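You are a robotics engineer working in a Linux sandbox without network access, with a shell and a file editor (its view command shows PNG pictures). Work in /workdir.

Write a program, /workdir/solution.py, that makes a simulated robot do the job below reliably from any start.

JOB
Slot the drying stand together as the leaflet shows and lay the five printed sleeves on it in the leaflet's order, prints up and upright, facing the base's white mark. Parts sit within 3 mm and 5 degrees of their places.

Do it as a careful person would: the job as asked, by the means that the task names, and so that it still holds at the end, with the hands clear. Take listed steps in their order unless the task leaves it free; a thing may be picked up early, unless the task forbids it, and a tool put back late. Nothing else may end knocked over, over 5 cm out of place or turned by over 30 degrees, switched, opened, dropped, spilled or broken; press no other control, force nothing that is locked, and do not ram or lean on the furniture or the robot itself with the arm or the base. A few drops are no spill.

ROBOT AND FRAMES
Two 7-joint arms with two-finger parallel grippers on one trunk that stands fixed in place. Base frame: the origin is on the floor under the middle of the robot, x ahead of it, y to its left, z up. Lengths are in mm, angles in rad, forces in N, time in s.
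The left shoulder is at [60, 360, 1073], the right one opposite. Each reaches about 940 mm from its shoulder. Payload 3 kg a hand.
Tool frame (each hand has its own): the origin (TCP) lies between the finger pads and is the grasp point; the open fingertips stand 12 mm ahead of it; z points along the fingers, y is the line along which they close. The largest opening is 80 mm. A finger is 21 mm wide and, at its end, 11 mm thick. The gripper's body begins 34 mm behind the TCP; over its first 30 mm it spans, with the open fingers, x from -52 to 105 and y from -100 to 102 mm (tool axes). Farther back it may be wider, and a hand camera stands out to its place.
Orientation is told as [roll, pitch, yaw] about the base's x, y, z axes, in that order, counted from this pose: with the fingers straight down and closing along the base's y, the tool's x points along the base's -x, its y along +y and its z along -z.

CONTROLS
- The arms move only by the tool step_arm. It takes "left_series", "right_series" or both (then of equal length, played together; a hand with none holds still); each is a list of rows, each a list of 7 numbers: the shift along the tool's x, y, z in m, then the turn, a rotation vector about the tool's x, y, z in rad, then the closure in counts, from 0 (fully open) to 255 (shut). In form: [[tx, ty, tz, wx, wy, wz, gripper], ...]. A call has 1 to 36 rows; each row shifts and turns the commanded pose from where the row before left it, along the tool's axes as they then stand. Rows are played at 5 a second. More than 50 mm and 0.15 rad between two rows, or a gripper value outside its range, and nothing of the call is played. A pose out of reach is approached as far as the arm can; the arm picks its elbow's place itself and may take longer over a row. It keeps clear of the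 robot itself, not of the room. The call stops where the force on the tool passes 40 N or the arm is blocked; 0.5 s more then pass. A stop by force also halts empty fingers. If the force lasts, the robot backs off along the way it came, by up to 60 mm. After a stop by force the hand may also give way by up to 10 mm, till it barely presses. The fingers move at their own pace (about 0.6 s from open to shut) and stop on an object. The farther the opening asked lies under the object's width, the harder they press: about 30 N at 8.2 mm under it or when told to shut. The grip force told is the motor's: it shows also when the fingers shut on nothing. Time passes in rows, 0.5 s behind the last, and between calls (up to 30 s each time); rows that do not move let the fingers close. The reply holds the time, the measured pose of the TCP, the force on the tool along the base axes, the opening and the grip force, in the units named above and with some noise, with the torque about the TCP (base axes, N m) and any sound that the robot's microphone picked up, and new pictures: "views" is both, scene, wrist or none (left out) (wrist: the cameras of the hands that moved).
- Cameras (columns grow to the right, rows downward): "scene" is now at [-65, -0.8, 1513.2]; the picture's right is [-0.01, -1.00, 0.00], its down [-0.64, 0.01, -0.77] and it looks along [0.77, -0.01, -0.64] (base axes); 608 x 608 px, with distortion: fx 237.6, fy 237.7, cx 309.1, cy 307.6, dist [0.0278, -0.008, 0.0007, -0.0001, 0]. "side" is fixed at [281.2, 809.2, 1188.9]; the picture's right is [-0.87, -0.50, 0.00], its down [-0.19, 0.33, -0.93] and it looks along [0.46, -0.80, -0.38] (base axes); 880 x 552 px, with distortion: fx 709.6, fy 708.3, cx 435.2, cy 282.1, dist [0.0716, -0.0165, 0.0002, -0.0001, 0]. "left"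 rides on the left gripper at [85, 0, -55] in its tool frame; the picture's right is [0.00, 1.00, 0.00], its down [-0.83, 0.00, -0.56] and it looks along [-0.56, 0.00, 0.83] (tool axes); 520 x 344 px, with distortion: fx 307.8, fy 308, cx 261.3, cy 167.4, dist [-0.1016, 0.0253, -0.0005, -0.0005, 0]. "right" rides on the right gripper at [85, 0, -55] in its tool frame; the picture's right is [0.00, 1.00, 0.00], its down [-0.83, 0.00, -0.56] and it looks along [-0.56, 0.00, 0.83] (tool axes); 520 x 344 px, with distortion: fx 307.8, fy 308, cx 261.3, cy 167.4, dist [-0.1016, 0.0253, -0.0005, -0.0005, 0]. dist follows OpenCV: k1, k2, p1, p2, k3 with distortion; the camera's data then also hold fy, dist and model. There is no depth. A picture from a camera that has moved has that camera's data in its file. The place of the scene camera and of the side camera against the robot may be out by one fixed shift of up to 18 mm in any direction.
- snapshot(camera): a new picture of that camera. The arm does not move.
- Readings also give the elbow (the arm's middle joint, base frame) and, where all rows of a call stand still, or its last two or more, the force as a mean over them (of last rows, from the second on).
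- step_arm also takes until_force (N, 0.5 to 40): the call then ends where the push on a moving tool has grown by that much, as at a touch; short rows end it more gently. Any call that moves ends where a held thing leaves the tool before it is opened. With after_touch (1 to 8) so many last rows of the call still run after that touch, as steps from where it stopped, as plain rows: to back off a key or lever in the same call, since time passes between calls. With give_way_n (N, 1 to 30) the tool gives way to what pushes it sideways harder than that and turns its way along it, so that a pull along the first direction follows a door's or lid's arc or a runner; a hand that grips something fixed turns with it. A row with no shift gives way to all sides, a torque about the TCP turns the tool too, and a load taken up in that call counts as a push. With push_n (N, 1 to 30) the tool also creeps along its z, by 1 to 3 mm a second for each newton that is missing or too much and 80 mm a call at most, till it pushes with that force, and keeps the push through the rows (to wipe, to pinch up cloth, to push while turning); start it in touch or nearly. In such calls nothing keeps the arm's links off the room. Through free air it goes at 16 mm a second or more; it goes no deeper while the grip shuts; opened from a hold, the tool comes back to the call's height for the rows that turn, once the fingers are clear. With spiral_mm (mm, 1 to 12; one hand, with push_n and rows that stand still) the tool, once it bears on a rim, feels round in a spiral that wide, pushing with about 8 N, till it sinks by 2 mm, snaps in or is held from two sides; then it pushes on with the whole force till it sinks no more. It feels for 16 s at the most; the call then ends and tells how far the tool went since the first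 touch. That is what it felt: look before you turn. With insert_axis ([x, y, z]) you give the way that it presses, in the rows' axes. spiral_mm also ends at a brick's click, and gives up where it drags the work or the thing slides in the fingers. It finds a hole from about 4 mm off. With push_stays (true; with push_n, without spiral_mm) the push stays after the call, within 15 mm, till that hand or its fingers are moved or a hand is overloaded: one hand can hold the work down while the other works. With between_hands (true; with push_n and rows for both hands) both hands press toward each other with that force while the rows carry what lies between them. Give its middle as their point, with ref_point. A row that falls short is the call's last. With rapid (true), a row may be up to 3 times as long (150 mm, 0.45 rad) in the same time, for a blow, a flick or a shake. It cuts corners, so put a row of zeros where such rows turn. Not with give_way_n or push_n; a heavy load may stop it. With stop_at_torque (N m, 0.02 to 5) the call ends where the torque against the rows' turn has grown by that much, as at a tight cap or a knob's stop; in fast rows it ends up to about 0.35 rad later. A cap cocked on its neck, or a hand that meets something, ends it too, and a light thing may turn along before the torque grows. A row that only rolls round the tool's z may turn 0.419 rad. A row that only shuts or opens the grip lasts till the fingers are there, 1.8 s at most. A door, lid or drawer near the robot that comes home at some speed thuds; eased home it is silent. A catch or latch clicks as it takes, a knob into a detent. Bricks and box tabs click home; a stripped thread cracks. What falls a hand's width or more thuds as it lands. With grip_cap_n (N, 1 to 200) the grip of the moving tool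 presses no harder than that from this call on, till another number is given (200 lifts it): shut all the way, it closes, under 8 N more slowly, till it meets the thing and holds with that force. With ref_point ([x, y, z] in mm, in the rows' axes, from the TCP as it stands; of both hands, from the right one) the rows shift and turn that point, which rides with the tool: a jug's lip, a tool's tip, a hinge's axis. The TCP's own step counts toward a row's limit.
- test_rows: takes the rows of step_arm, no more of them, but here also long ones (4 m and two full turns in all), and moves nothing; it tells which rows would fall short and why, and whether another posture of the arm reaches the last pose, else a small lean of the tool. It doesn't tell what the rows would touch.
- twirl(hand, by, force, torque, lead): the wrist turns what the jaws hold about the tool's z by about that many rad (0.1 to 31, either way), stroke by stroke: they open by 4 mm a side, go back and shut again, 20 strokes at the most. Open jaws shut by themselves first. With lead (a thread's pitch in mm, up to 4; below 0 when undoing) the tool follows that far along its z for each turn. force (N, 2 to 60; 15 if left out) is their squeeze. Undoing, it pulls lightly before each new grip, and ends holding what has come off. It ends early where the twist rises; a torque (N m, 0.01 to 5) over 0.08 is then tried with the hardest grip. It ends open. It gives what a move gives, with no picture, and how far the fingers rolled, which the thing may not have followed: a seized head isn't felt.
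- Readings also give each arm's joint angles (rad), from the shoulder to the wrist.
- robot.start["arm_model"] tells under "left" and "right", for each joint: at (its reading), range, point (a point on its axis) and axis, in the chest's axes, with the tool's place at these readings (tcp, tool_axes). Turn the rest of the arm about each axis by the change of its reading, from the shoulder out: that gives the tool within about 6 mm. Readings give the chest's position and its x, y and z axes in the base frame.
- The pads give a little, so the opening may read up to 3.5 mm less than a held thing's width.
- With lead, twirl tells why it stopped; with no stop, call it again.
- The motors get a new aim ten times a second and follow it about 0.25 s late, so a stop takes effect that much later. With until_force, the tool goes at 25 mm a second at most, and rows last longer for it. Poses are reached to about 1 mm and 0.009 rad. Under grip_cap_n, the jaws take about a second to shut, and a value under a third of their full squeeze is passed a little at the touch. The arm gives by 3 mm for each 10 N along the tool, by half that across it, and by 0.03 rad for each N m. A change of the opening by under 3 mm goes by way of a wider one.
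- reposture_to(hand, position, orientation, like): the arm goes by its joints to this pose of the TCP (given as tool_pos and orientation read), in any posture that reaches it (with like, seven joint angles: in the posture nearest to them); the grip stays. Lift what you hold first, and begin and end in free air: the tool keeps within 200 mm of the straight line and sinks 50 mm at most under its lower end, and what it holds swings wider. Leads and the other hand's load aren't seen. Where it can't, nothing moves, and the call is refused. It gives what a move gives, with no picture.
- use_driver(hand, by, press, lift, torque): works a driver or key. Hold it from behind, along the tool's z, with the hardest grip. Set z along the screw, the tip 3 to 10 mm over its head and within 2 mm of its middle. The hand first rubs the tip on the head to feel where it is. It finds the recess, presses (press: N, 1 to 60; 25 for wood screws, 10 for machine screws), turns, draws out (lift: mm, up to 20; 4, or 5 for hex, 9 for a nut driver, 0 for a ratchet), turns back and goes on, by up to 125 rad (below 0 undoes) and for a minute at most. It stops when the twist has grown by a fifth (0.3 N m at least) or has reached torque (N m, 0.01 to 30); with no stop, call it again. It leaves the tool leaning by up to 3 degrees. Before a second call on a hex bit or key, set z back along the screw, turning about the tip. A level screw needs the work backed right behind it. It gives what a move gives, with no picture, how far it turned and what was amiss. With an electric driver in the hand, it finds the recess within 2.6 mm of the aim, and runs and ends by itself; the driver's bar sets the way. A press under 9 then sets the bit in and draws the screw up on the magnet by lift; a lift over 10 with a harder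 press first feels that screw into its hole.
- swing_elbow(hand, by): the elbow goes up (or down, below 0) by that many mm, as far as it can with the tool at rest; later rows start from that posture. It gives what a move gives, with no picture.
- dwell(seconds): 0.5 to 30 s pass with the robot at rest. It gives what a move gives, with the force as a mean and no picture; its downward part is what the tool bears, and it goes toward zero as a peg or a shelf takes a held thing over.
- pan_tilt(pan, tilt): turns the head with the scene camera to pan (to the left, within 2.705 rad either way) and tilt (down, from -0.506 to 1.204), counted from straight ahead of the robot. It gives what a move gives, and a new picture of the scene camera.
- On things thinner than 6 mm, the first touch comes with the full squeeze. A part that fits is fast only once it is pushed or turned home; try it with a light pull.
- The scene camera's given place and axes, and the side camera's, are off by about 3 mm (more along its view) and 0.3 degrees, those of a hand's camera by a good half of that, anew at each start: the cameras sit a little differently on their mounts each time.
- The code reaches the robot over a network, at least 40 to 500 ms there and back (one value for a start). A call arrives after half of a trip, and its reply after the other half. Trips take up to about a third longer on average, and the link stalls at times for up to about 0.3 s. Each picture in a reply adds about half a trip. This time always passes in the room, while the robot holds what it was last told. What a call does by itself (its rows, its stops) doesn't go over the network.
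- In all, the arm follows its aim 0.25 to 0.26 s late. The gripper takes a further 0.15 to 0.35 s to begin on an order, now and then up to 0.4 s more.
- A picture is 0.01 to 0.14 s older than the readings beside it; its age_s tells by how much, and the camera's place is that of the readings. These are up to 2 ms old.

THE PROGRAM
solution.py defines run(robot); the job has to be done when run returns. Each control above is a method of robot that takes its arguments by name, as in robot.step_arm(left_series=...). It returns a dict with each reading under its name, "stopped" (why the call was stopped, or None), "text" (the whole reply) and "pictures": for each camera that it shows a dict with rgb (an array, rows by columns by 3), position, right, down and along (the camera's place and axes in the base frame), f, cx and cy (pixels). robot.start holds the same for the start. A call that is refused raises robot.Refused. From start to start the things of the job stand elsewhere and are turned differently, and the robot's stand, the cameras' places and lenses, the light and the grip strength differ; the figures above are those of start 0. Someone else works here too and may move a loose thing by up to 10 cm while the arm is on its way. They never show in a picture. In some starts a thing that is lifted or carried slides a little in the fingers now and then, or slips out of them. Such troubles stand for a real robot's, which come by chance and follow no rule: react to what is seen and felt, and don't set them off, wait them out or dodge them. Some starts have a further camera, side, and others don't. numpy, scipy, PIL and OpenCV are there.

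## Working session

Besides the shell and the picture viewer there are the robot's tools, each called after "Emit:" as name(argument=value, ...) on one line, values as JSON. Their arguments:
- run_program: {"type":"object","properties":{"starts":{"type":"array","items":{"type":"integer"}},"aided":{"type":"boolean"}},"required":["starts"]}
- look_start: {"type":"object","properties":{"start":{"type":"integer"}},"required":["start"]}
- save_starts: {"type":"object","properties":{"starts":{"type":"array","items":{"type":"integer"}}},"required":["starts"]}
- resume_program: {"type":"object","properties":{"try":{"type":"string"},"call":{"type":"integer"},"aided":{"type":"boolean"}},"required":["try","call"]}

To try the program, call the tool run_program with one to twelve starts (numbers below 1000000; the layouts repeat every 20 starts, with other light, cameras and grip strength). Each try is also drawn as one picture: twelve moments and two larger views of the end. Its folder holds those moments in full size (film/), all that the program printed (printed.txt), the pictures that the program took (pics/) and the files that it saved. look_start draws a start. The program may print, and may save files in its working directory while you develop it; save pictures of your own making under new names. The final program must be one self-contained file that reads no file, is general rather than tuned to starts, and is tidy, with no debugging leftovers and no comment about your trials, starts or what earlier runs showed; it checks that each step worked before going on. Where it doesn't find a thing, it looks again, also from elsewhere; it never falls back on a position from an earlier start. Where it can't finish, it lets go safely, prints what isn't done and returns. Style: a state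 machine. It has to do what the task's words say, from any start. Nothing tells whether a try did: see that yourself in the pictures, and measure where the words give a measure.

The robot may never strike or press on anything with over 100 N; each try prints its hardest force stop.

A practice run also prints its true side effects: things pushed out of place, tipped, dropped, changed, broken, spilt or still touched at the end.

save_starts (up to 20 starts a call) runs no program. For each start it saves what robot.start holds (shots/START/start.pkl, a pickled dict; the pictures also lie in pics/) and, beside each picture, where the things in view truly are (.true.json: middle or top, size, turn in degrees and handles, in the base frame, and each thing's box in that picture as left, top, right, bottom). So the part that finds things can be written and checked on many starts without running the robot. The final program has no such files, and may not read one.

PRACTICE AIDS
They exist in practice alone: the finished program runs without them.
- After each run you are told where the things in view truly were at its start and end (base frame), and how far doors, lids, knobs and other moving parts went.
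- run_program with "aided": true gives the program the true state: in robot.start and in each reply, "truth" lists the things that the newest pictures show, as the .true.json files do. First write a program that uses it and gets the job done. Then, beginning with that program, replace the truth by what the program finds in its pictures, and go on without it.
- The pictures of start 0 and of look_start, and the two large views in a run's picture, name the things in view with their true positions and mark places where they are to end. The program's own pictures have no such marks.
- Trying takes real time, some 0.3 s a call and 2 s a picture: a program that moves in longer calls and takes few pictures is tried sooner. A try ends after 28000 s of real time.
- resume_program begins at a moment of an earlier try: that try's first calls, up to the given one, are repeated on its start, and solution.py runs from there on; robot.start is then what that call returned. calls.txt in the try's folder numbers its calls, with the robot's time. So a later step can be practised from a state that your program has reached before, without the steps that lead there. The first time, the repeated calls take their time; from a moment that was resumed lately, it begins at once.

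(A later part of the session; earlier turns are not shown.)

View /workdir/dev/m.png

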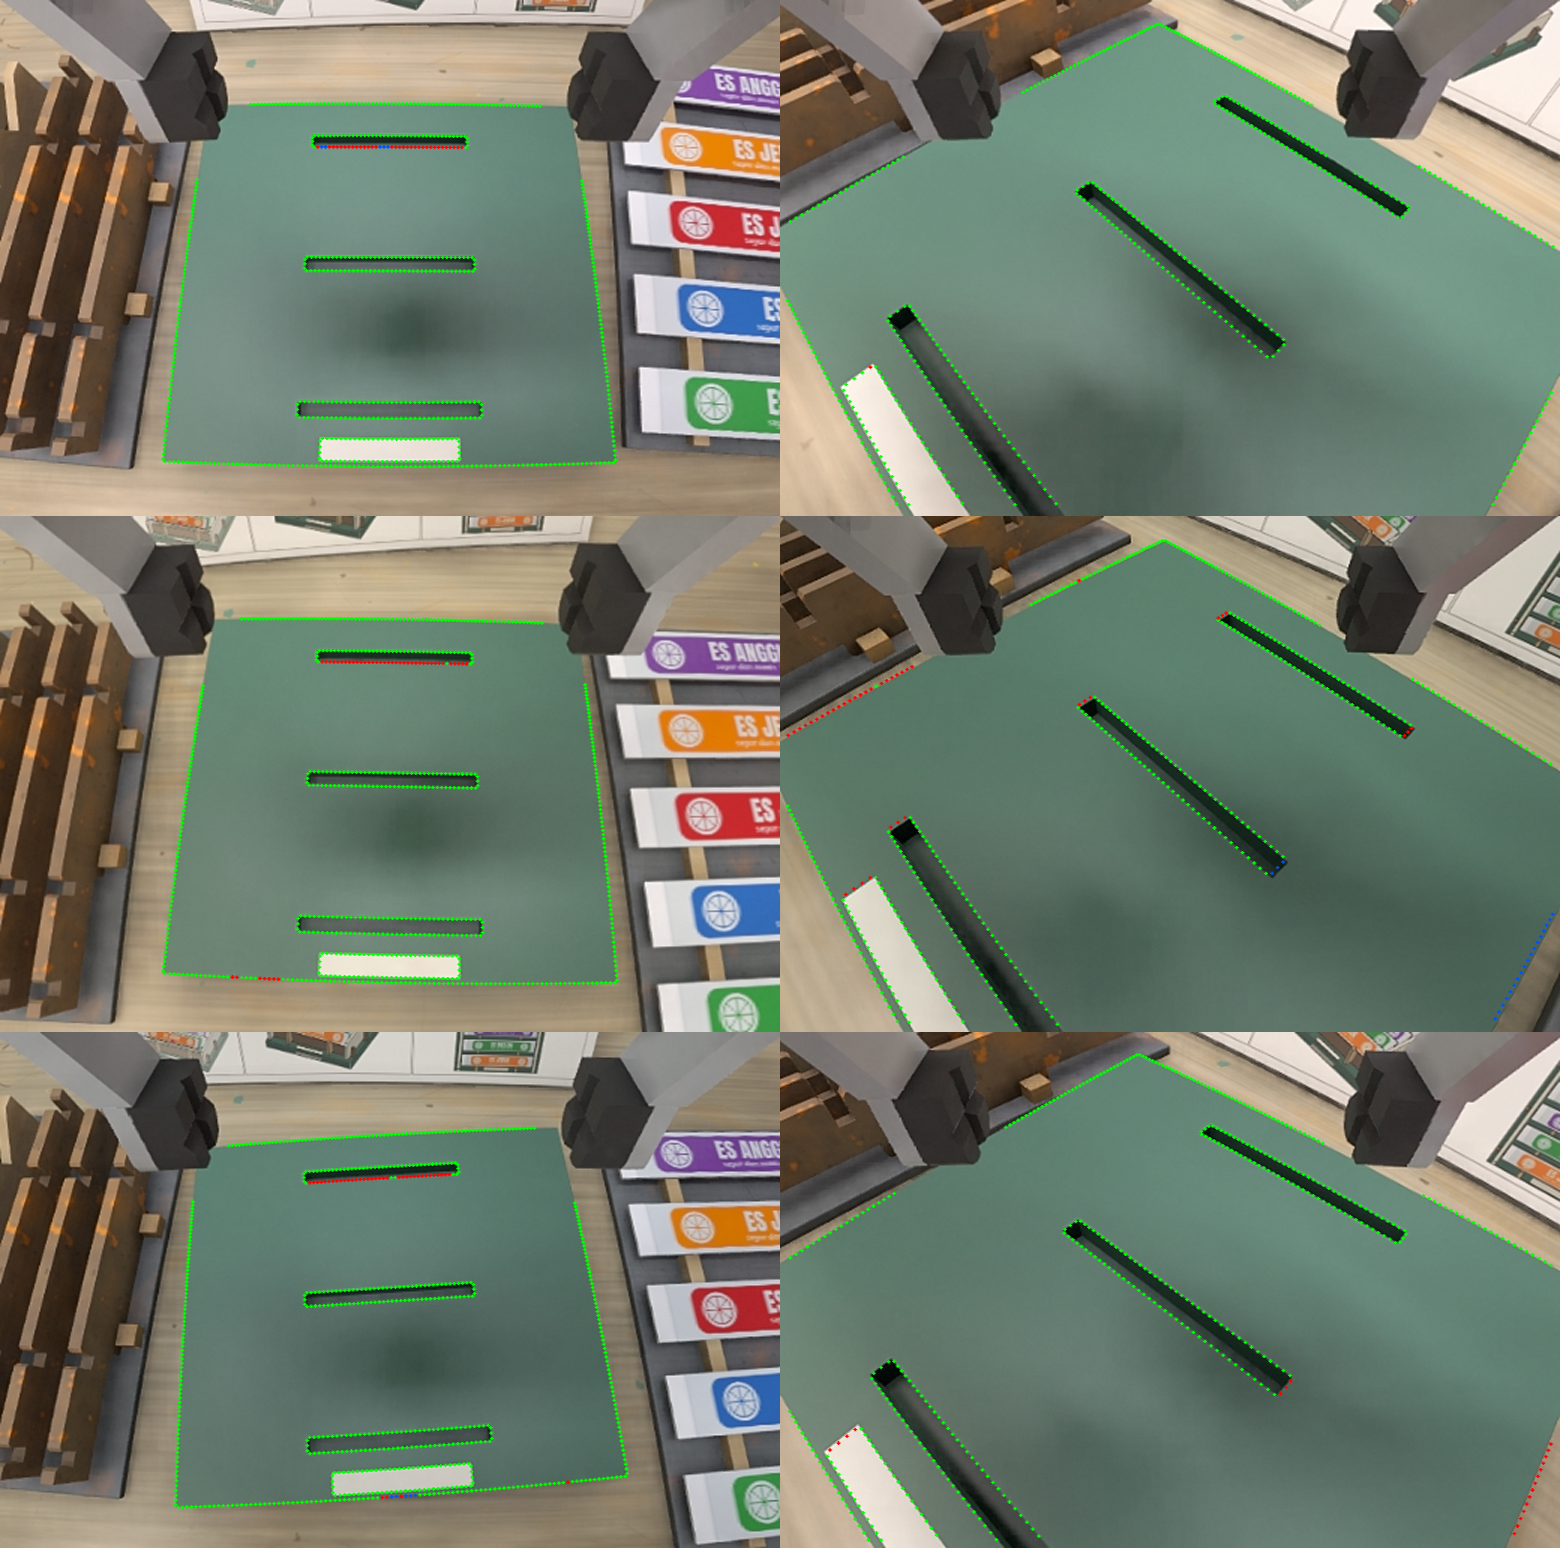

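```bash
cd /workdir; ls; ls src dev runs; cat src/a_head.py src/b_geometry.py src/c_shapes.py
```

```text
dev
pics
runs
shots
solution.py
src
start0
dev:
cam.py
dv.py
leaf.png
lib0.py
m.png
m2.png
mont.py
scenes0.png
scenes1.png
sides0.png
sides1.png

runs:
002_start14
003_start14
004_start14
005_start14
006_start14
007_start13
007_start18
007_start2
007_start7

src:
a_head.py
b_geometry.py
c_shapes.py
d_vision.py
"""Builds the drying stand and lays the printed sleeves on it.

Every part has a small solid model.  Its pose comes from fitting the model's edges to the
pictures of the two hand cameras, which are first calibrated on the stand's base.  A state
machine picks, carries, seats and checks one part after the other, in the leaflet's order.
Lengths are in mm, angles in rad, poses are 4 x 4 matrices in the robot's base frame.
"""
import itertools
from collections import namedtuple

import cv2
import numpy as np
from scipy.spatial.transform import Rotation

# ---------------------------------------------------------------------------- poses

UP = np.array([0.0, 0.0, 1.0])


def pose(rotation=np.eye(3), position=(0, 0, 0)):
    matrix = np.eye(4)
    matrix[:3, :3] = rotation
    matrix[:3, 3] = position
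    return matrix


def shift(x=0.0, y=0.0, z=0.0):
    return pose(position=(x, y, z))


def turn(axis, angle):
    return pose(Rotation.from_euler(axis, angle).as_matrix())


def inverse(matrix):
    return pose(matrix[:3, :3].T, -matrix[:3, :3].T @ matrix[:3, 3])


def apply(matrix, points):
    return np.asarray(points, float) @ matrix[:3, :3].T + matrix[:3, 3]


def from_twist(twist):
    return pose(Rotation.from_rotvec(twist[3:]).as_matrix(), twist[:3])


def to_twist(matrix):
    return np.r_[matrix[:3, 3], Rotation.from_matrix(matrix[:3, :3]).as_rotvec()]


def apart(first, second):
    """Distance and angle between two poses."""
    twist = to_twist(inverse(first) @ second)
    return np.linalg.norm(twist[:3]), np.linalg.norm(twist[3:])


def heading(matrix):
    return np.arctan2(matrix[1, 0], matrix[0, 0])


def unit(vectors):
    return vectors / np.maximum(np.linalg.norm(vectors, axis=-1, keepdims=True), 1e-9)


def wrap(angle):
    return (angle + np.pi) % (2 * np.pi) - np.pi


# ---------------------------------------------------------------------------- solid models

class Shape:
    """A counter-clockwise outline in the x-z plane, drawn out along y, with lines printed on top."""

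    CELL, BORDER = 0.5, 40.0

    def __init__(self, outline, width, prints=(), spacing=3.0):
        outline = np.array(outline, float)
        self.low = np.array([outline[:, 0].min(), -width / 2, outline[:, 1].min()])
        self.high = np.array([outline[:, 0].max(), width / 2, outline[:, 1].max()])
        self.middle = (self.low + self.high) / 2
        self._sample_edges(outline, width, prints, spacing)
        self._map_distances(outline)

    def _sample_edges(self, outline, width, prints, spacing):
        """Points on all edges, each with its two faces' normals and the spans of those faces."""
        corners = np.insert(outline, 1, 0.0, axis=1)
        runs = np.roll(corners, -1, axis=0) - corners
        normals = unit(np.cross(runs, [0.0, 1.0, 0.0])) * -1
        across = np.array([0.0, 1.0, 0.0])
        depth = min(20.0, self.high[2] - self.low[2])
        edges = []
        for i, (corner, run, normal) in enumerate(zip(corners, runs, normals)):
            for side in (-across, across):
                edges.append((corner + side * width / 2, run, normal, side, -side * width, -normal * depth))
            edges.append((corner - across * width / 2, across * width, normal, normals[i - 1], run, -runs[i - 1]))
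        self.solid_edges = len(edges)
        for line in prints:
            line = np.insert(np.array(line, float), 2, self.high[2], axis=1)
            for start, run in zip(line[:-1], np.diff(line, axis=0)):
                span = 20 * unit(np.cross(run, UP))
                edges.append((start, run, UP, UP, span, -span))
        rows = []
        for index, (start, run, *faces) in enumerate(edges):
            count = int(np.linalg.norm(run) / spacing + 0.3)
            rows += [np.r_[index, start + run * (k + 0.5) / count, unit(run), np.ravel(faces)] for k in range(count)]
        rows = np.array(rows)
        self.edge = rows[:, 0].astype(int)
        self.points, self.tangents = rows[:, 1:4], rows[:, 4:7]
        self.normals, self.spans = rows[:, 7:13].reshape(-1, 2, 3), rows[:, 13:19].reshape(-1, 2, 3)

    def _map_distances(self, outline):
        self.origin = self.low[::2] - self.BORDER
        size = ((self.high[::2] + self.BORDER - self.origin) / self.CELL).astype(int) + 1
        inside = np.zeros(size[::-1], np.uint8)
        cv2.fillPoly(inside, [np.round((outline - self.origin) / self.CELL).astype(np.int32)], 1)
        outer, inner = (cv2.distanceTransform(mask, cv2.DIST_L2, 5) for mask in (1 - inside, inside))
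        self.distances = (outer - np.maximum(inner - 1, 0)) * self.CELL

    def distance(self, points):
        """Signed distance of points in the shape's frame from its surface."""
        cell = np.round((points[..., ::2] - self.origin) / self.CELL).astype(int)
        rows, columns = self.distances.shape
        flat = self.distances[np.clip(cell[..., 1], 0, rows - 1), np.clip(cell[..., 0], 0, columns - 1)]
        side = np.abs(points[..., 1]) - self.high[1]
        return np.where((flat > 0) & (side > 0), np.hypot(flat, side), np.maximum(flat, side))

    def hides(self, eye, points, margin):
        """Which lines of sight from the eye to the points pass the shape nearer than the margin."""
        runs = eye - points
        runs = np.where(np.abs(runs) < 1e-6, 1e-6, runs)
        first, second = (self.low - margin - points) / runs, (self.high + margin - points) / runs
        enter = np.maximum(np.minimum(first, second).max(axis=1), 0.0)
        leave = np.minimum(np.maximum(first, second).min(axis=1), 1.0)
        hidden = enter < leave
        if hidden.any():
            along = enter[hidden, None] + (leave - enter)[hidden, None] * np.linspace(0.02, 0.98, 20)
            probes = points[hidden, None] + along[..., None] * runs[hidden, None]
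            hidden[hidden] = self.distance(probes).min(axis=1) < margin
        return hidden


def box(length, width, bottom, top, **options):
    half = length / 2
    return Shape([(-half, bottom), (half, bottom), (half, top), (-half, top)], width, **options)


def rectangle(x, y, length, width):
    corners = ((-1, -1), (1, -1), (1, 1), (-1, 1), (-1, -1))
    return [(x + i * length / 2, y + j * width / 2) for i, j in corners]


def circle(x, y, radius):
    return [(x + radius * np.cos(a), y + radius * np.sin(a)) for a in np.linspace(0, 2 * np.pi, 25)]


def notches(places, level, depth):
    """Outline points of chamfered notches, cut upward (depth > 0) or downward from an edge."""
    way = np.sign(depth)
    profile = ((-7.1, 0), (-5.1, 2 * way), (-5.1, depth), (5.1, depth), (5.1, 2 * way), (7.1, 0))
    return [(x + way * along, level + up) for x in places for along, up in profile]


SLAT_THICKNESS = 9.0
SLOTS = (100.0, 0.0, -100.0)
TAB_DEPTH = 11.5
VALLEYS = 84.7 - 50.0 * np.arange(5)
VALLEY_HEIGHT = 33.5
SLOPE = np.radians(30)
BASE_HEIGHT = 26.0
MARK = (0.0, -125.0, 90.0, 14.0)

BASE = box(296, 270, -BASE_HEIGHT, 0, prints=[rectangle(0, y, 121.2, 10.2) for y in SLOTS] + [rectangle(*MARK)])
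BEARER = Shape([(-148, TAB_DEPTH), (-60, TAB_DEPTH), (-60, 1.5), (-58.5, 0), (58.5, 0), (60, 1.5), (60, TAB_DEPTH),
                (148, TAB_DEPTH), (148, 47.5), *notches((133, 70, -70, -133), 47.5, -16), (-148, 47.5)], SLAT_THICKNESS)
RAIL = Shape([(-135, 0), *notches(SLOTS[::-1], 0, 12), (135, 0), (135, 55.5), (122.8, 55.5),
              *[point for x in VALLEYS[:-1] for point in ((x, VALLEY_HEIGHT), (x - 12.5, VALLEY_HEIGHT + 21.65))],
              (VALLEYS[-1], VALLEY_HEIGHT), (-121.8, 44.7), (-135, 44.7)], SLAT_THICKNESS)
GUARD = Shape([(-135, 0), *notches(SLOTS[::-1], 0, 12), (135, 0), (135, 48), (127, 56), (-127, 56), (-135, 48)],
              SLAT_THICKNESS)
SLEEVE = box(250, 44, 0, 3, prints=[[(-84, y), (100, y)] for y in (-18, 18)] + [[(x, -9), (x, 9)] for x in (-92.5, 108.5)]
             + [circle(x, 0, 14) for x in (-71, 87)])


class Body:
    """A shape at a pose."""

    def __init__(self, name, shape, place):
        self.name, self.shape, self.pose = name, shape, place

    @property
    def middle(self):
        return apply(self.pose, self.shape.middle)

    def distance(self, points):
        return self.shape.distance(apply(inverse(self.pose), points))

    def hides(self, eye, points, margin):
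        back = inverse(self.pose)
        return self.shape.hides(apply(back, eye), apply(back, points), margin)


FINGER = Shape([(0, 12), (0, -36), (32, -36), (32, -32), (11, 12)], 21)
PALM = Shape([(-24, -34), (-32, -64), (-32, -104), (32, -104), (32, -64), (24, -34)], 204, spacing=8)
WRIST = box(100, 100, -290, -104, spacing=8)
HAND_BOX = box(26, 30, -80, -34, spacing=8)
HAND_CAMERA = box(36, 30, -84, -46, spacing=8)


def gripper(tool, opening):
    """The solids of a hand at a tool pose; the hand's own camera comes last."""
    fingers = [Body("finger", FINGER, tool @ turn("z", side * np.pi / 2) @ shift(opening / 2)) for side in (-1, 1)]
    return fingers + [Body("palm", PALM, tool), Body("wrist", WRIST, tool), Body("box", HAND_BOX, tool @ shift(-40)),
                      Body("camera", HAND_CAMERA, tool @ shift(88))]
```

```bash
cd /workdir; cat src/d_vision.py; cat dev/dv.py; cat dev/lib0.py; cat /tmp/c.py
```

```text
# ---------------------------------------------------------------------------- pictures and model fitting

def sample(image, pixels):
    flat = pixels.reshape(-1, 2).astype(np.float32)
    padded = np.vstack([flat, np.zeros((-len(flat) % 1024, 2), np.float32)]).reshape(-1, 1024, 2)
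    values = cv2.remap(image, padded, None, cv2.INTER_LINEAR, borderMode=cv2.BORDER_REPLICATE)
    return values.reshape(padded.shape[0] * 1024, -1)[:len(flat)].reshape(*pixels.shape[:-1], -1)


class View:
    """A picture with its lens, its place and the robot's solids that stand in the way."""

    def __init__(self, camera, picture, mounts, blockers=()):
        self.camera, self.mounts, self.blockers = camera, mounts, list(blockers)
        axes = np.column_stack([picture["right"], picture["down"], picture["along"]])
        self.told = pose(Rotation.from_matrix(axes).as_matrix(), picture["position"])
        self.focal = np.array([picture["f"], picture.get("fy", picture["f"])])
        self.centre = np.array([picture["cx"], picture["cy"]])
        self.lens = np.array(picture.get("dist", np.zeros(5)), float)
        self.rgb = np.asarray(picture["rgb"], np.float32)
        self.size = np.array(self.rgb.shape[1::-1])
        smooth = cv2.GaussianBlur(self.rgb, (0, 0), 0.6)
        self.slopes = [cv2.Sobel(smooth, cv2.CV_32F, 1 - k, k, scale=1 / 8) for k in (0, 1)]
        self.faint = 0.8 + 2.0 * np.percentile(np.linalg.norm(self.slopes[0], axis=2), 30)

    @property
    def pose(self):
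        return self.told @ self.mounts.get(self.camera, np.eye(4))

    def pixels(self, seen):
        """Pixels of points given in the camera's frame."""
        depth = np.maximum(seen[..., 2], 1.0)
        x, y = np.clip(seen[..., 0] / depth, -1.8, 1.8), np.clip(seen[..., 1] / depth, -1.8, 1.8)
        k1, k2, p1, p2, k3 = self.lens
        r2 = x * x + y * y
        radial = 1 + r2 * (k1 + r2 * (k2 + r2 * k3))
        bent = [x * radial + 2 * p1 * x * y + p2 * (r2 + 2 * x * x), y * radial + p1 * (r2 + 2 * y * y) + 2 * p2 * x * y]
        return np.stack(bent, axis=-1) * self.focal + self.centre

    def project(self, points):
        return self.pixels(apply(inverse(self.pose), points))

    def shows(self, pixels, border=4):
        return np.all((pixels > border) & (pixels < self.size - 1 - border), axis=-1)

    def rays(self, pixels):
        matrix = np.array([[self.focal[0], 0, self.centre[0]], [0, self.focal[1], self.centre[1]], [0, 0, 1]])
        flat = cv2.undistortPoints(np.reshape(pixels, (-1, 1, 2)).astype(float), matrix, self.lens).reshape(-1, 2)
        return unit(np.c_[flat, np.ones(len(flat))] @ self.pose[:3, :3].T)

    def on_level(self, pixels, height):
        rays, eye = self.rays(pixels), self.pose[:3, 3]
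        return eye + rays * ((height - eye[2]) / np.minimum(rays[:, 2], -1e-3))[:, None]

    def clear(self, points, others=()):
        """Which points lie in the picture with nothing known in front of them."""
        free = self.shows(self.project(points))
        for bodies, margin in ((others, 1.2), (self.blockers, 4.0)):
            for body in bodies:
                free[free] = ~body.hides(self.pose[:3, 3], points[free], margin)
        return free

    def contrast(self, pixels, normals):
        """Strength of the picture's edges that run square to the normals."""
        along_x, along_y = (sample(slope, pixels) for slope in self.slopes)
        square = along_x * normals[..., :1] + along_y * normals[..., 1:]
        slanted = along_y * normals[..., :1] - along_x * normals[..., 1:]
        return np.maximum(np.linalg.norm(square, axis=-1) - 0.5 * np.linalg.norm(slanted, axis=-1), 0)


def visible_edges(view, body, others):
    """The indices of the body's edge points that the view shows, and how far to trust each."""
    shape = body.shape
    eye = apply(inverse(body.pose), view.pose[:3, 3])
    facing = np.einsum("nkj,nj->nk", shape.normals, eye - shape.points) > 0
    index = np.flatnonzero(facing.any(axis=1))
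    index = index[view.clear(apply(body.pose, shape.points[index]), [b for b in others if b is not body])]
    index = index[~shape.hides(eye, shape.points[index] + 0.6 * shape.normals[index].sum(axis=1), 0.0)]
    pixels, normals = edge_pixels(view, body, index)
    far_sides = view.project(apply(body.pose, shape.points[index, None] + shape.spans[index]))
    breadth = np.abs(np.einsum("nkj,nj->nk", far_sides - pixels[:, None], normals))
    breadth = np.where(facing[index], breadth, 99.0).min(axis=1)
    return index, np.clip((breadth - 1.5) / 3.0, 0.15, 1.0)


def edge_pixels(view, body, index):
    points = body.shape.points[index]
    pixels = view.project(apply(body.pose, points))
    along = unit(view.project(apply(body.pose, points + 0.2 * body.shape.tangents[index])) - pixels)
    return pixels, np.stack([-along[:, 1], along[:, 0]], axis=1)


def nearest_edges(view, pixels, normals, reach):
    """For each pixel: how far along its normal the best edge of the picture lies, and its strength."""
    steps = np.arange(-reach - 0.5, reach + 0.51, 0.5)
    line = pixels[:, None] + steps[:, None] * normals[:, None]
    along = np.stack([-normals[:, 1], normals[:, 0]], axis=1)[:, None]
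    strength = np.mean([view.contrast(line + k * along, normals[:, None]) for k in (-1, 0, 1)], axis=0)
    before, here, after = strength[:, :-2], strength[:, 1:-1], strength[:, 2:]
    merit = np.sqrt(here) * ((here >= before) & (here > after)) * np.exp(-(steps[1:-1] / reach) ** 2)
    best = np.arange(len(pixels)), merit.argmax(axis=1)
    bend = np.minimum(before[best] - 2 * here[best] + after[best], -1e-6)
    offset = steps[1:-1][best[1]] + np.clip(0.25 * (before[best] - after[best]) / bend, -0.5, 0.5)
    return offset, np.where(merit[best] > 0, here[best], 0.0)


def fit(views, freedoms, others=(), cameras=(), reaches=(4, 3, 2, 2)):
    """Moves bodies, and the mounts of the named cameras, till the models' edges meet the pictures'.

    freedoms gives, for each body, how far it may be off along and about its own axes.
    """
    bodies = list(freedoms)
    scene = bodies + [body for body in others if body not in bodies]
    mounts = views[0].mounts
    anchors = [body.pose.copy() for body in bodies] + [np.eye(4)] * len(cameras)
    spread = np.concatenate([*freedoms.values(), *[MOUNT_PLAY] * len(cameras)])
    stiffness = 1 / np.maximum(spread, 1e-5) ** 2
    for reach in reaches:
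        matches = []
        for view, (slot, body) in itertools.product(views, enumerate(bodies)):
            index, trust = visible_edges(view, body, scene)
            if len(index):
                pixels, normals = edge_pixels(view, body, index)
                offset, strength = nearest_edges(view, pixels, normals, reach)
                trust = trust * np.clip((strength - view.faint) / (3 * view.faint), 0, 1)
                matches.append((view, slot, body.shape.points[index], pixels + offset[:, None] * normals, normals, trust))
        for _ in range(3):
            places = [body.pose for body in bodies] + [mounts[camera] for camera in cameras]
            drift = np.concatenate([to_twist(inverse(a) @ b) for a, b in zip(anchors, places)])
            matrix, pull = np.diag(stiffness), -stiffness * drift
            for view, slot, points, found, normals, trust in matches:
                relative = inverse(view.pose) @ bodies[slot].pose
                seen = apply(relative, points)
                pixels = view.pixels(seen)
                miss = np.sum((found - pixels) * normals, axis=1)
                rate = np.stack([np.sum((view.pixels(seen + 0.01 * axis) - pixels) * normals, axis=1) / 0.01
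                                 for axis in np.eye(3)], axis=1)
                local = rate @ relative[:3, :3]
                rows = np.zeros((len(points), len(spread)))
                rows[:, 6 * slot:6 * slot + 6] = np.c_[local, np.cross(points, local)]
                if view.camera in cameras:
                    column = 6 * (len(bodies) + cameras.index(view.camera))
                    rows[:, column:column + 6] = -np.c_[rate, np.cross(seen, rate)]
                weight = trust / (1 + (miss / (0.25 * reach)) ** 2) ** 2
                matrix += rows.T @ (rows * weight[:, None])
                pull += rows.T @ (weight * miss)
            steps = np.linalg.solve(matrix, pull).reshape(-1, 6)
            for body, step in zip(bodies, steps):
                body.pose = body.pose @ from_twist(step)
            for camera, step in zip(cameras, steps[len(bodies):]):
                mounts[camera] = mounts[camera] @ from_twist(step)
    return np.sqrt(np.diag(np.linalg.inv(matrix))).reshape(-1, 6)


def agreement(views, body, others=()):
    """The share of the body's visible edges that the pictures bear out, and how many points that rests on."""
    met = total = 0.0
    for view in views:
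        index, trust = visible_edges(view, body, others)
        if len(index):
            offset, strength = nearest_edges(view, *edge_pixels(view, body, index), 2)
            met += np.sum(trust * (np.abs(offset) < 0.9) * (strength > view.faint))
            total += trust.sum()
    return met / max(total, 1.0), total


MOUNT_PLAY = np.array([3.0, 3.0, 3.0, 0.006, 0.006, 0.006])


import sys, json, pickle, glob, os
from PIL import Image
src=''.join(open(f).read() for f in sorted(glob.glob('/workdir/src/[a-y]_*.py')))
exec(compile(src,'core','exec'))
np.set_printoptions(suppress=True,linewidth=200,precision=3)
def loadpic(path):
    path=path.replace('.png','').replace('.json','')
    d=json.load(open(path+'.json')); d['rgb']=np.array(Image.open(path+'.png').convert('RGB')); return d
def overlay(view,bodies,others=(),scale=2,rot=True):
    im=cv2.resize((255*(view.rgb/255)**0.8).astype(np.uint8),None,fx=scale,fy=scale,interpolation=cv2.INTER_CUBIC)
    for b in bodies:
        idx,tr=visible_edges(view,b,list(bodies)+list(others))
        if not len(idx): continue
        px,n=edge_pixels(view,b,idx); off,st=nearest_edges(view,px,n,2)
        for p,o,s,t in zip(px,off,st,tr):
            c=(0,255,0) if abs(o)<0.9 and s>view.faint else (255,0,0) if s>view.faint else (0,80,255)
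            cv2.circle(im,tuple(np.round(((p+.5)*scale-.5)*8).astype(int)),9 if t>.5 else 4,c,-1,cv2.LINE_AA,3)
    return np.ascontiguousarray(im[::-1,::-1]) if rot and view.camera in('left','right') else im
def sheet(ims,cols,out='/workdir/dev/m.png'):
    h=max(i.shape[0] for i in ims);w=max(i.shape[1] for i in ims)
    M=np.zeros((h*((len(ims)+cols-1)//cols),w*cols,3),np.uint8)
    for k,i in enumerate(ims): M[(k//cols)*h:(k//cols)*h+i.shape[0],(k%cols)*w:(k%cols)*w+i.shape[1]]=i
    Image.fromarray(M).save(out)
import numpy as np, cv2, json, pickle
from scipy.spatial.transform import Rotation as Rot
np.set_printoptions(suppress=True,linewidth=200)
R0 = np.diag([-1., 1., -1.])
def ori(roll=0., pitch=0., yaw=0.):
    return Rot.from_euler('xyz', [roll, pitch, yaw]).as_matrix() @ R0
def Rz(a): return Rot.from_euler('z', a).as_matrix()
CAM_P=np.array([85.,0,-55]); _a=np.arctan2(0.5633,0.8263)
CAM_R=np.array([[0,1,0],[-np.cos(_a),0,-np.sin(_a)],[-np.sin(_a),0,np.cos(_a)]]).T
class Bot:
    def __init__(s, robot):
        s.r=robot; s.last=robot.start; s.grip={h: int(round((80-min(80,robot.start[h+'_opening']))/80*255)) for h in ('left','right')}
        s.cmd={h:s.pose(h) for h in ('left','right')}
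    def pose(s,h):
        return np.array(s.last[h+'_tool_pos'],float), ori(*s.last[h+'_orientation'])
    def rows(s,h,p,R,step=40.,turn=0.12,grip=None):
        p0,Ra=s.cmd[h]; g=s.grip[h] if grip is None else grip
        rv=Rot.from_matrix(Ra.T@R).as_rotvec()
        n=int(max(1,np.ceil(np.linalg.norm(p-p0)/step),np.ceil(np.linalg.norm(rv)/turn)))
        out=[];Rp=Ra
        for i in range(n):
            d=Rp.T@(p-p0)/n/1000; out.append([*map(float,d),*map(float,rv/n),g]); Rp=Rp@Rot.from_rotvec(rv/n).as_matrix()
        return out
    def move(s,h,p,R=None,step=40.,turn=0.12,grip=None,still=2,quiet=False,**k):
        if R is None: R=s.cmd[h][1]
        p=np.array(p,float)
        rows=s.rows(h,p,R,step,turn,grip)
        if grip is not None: s.grip[h]=grip
        rows+=[[0]*6+[s.grip[h]]]*still
        s.cmd[h]=(p,R)
        for i in range(0,len(rows),36):
            s.last=s.r.step_arm(**{h+'_series':rows[i:i+36]},views='none',**k)
            if s.last['stopped']: print('STOP',h,s.last['stopped']); s.cmd[h]=s.pose(h); break
        q,Q=s.pose(h)
        if not quiet: print('move',h,np.round(p,1),'err',np.round(q-p,1),np.round(Rot.from_matrix(Q@R.T).as_rotvec(),4),'F',s.last[h+'_force'],s.last[h+'_torque'],'open',s.last[h+'_opening'],'t',s.last['t'])
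        return s.last
    def jaw(s,h,mm=None,count=None,**k):
        s.grip[h]=count if count is not None else int(round((80-mm)/80*255))
        s.last=s.r.step_arm(**{h+'_series':[[0,0,0,0,0,0,s.grip[h]]]*4},views='none',**k)
        print('jaw',h,s.last[h+'_opening'],s.last[h+'_gripper_force'],s.last[h+'_force'],s.last[h+'_torque'],s.last[h+'_tool_pos'])
    def snap(s,c):
        s.shot=s.r.snapshot(camera=c); return s.shot['pictures'][c]
    def view(s,h,target,dist,R,snap=True):
        cam=np.array(target,float)-dist*(R@CAM_R)[:,2]
        s.move(h,cam-R@CAM_P,R)
        if snap: return s.snap(h)
def things(r,name): return [t for t in r['truth'] if t['name']==name]
exec(open('/workdir/dev/dv.py').read())
import time
R0=np.diag([-1.,1,-1])
def toolpose(r,h): return pose(Rotation.from_euler('xyz',r[h+'_orientation']).as_matrix()@R0,r[h+'_tool_pos'])
ims=[]
for s in (2,7,13,18):
    D=pickle.load(open(f'runs/007_start{s}/calib.pkl','rb')); T={t['name']:t for t in D['truth']}
    mounts={'left':np.eye(4),'right':np.eye(4)}
    views=[];rel={'left':[],'right':[]}
    for e in D['log']:
        if e['tag']!='base': continue
        h=e['cam']; tool=toolpose(e['read'],h)
        v=View(h,e['pic'],mounts,gripper(tool,e['read'][h+'_opening'])[:2]); views.append(v); rel[h].append(to_twist(inverse(tool)@v.told))
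    print(s,'cam in tool spread',np.std(rel['left'],0),np.std(rel['right'],0),'faint',[round(v.faint,1) for v in views[::7]])
    t=T['stand base']; base=Body('base',BASE,shift(*t['centre'][:2],766)@turn('z',np.radians(t['yaw'])))
    t0=time.time()
    sd=fit(views,{base:[10,10,10,0.0,0.0,0.1]},cameras=['left','right'],reaches=(8,6,4,3,2,2))
    print(' time',time.time()-t0,'base',base.pose[:3,3],np.degrees(heading(base.pose)),'truth',t['centre'],t['yaw'])
    print(' mounts',to_twist(mounts['left'])*[1,1,1,1e3,1e3,1e3],to_twist(mounts['right'])*[1,1,1,1e3,1e3,1e3]); print(' sd',sd[1]*[1,1,1,1e3,1e3,1e3])
    for v in views:
        b=Body('b',BASE,base.pose.copy()); fit([v],{b:[5,5,5,0,0,0.1]},reaches=(2,2))
        print('  ',v.camera,(to_twist(inverse(base.pose)@b.pose)*[1,1,1,1e3,1e3,1e3])[[0,1,2,5]].round(2),np.round(agreement([v],base),2),end='' if views.index(v)%2==0 else '\n')
    ims+= [overlay(views[k],[base],scale=1.5) for k in (0,9)]
sheet(ims[:6],2)
```

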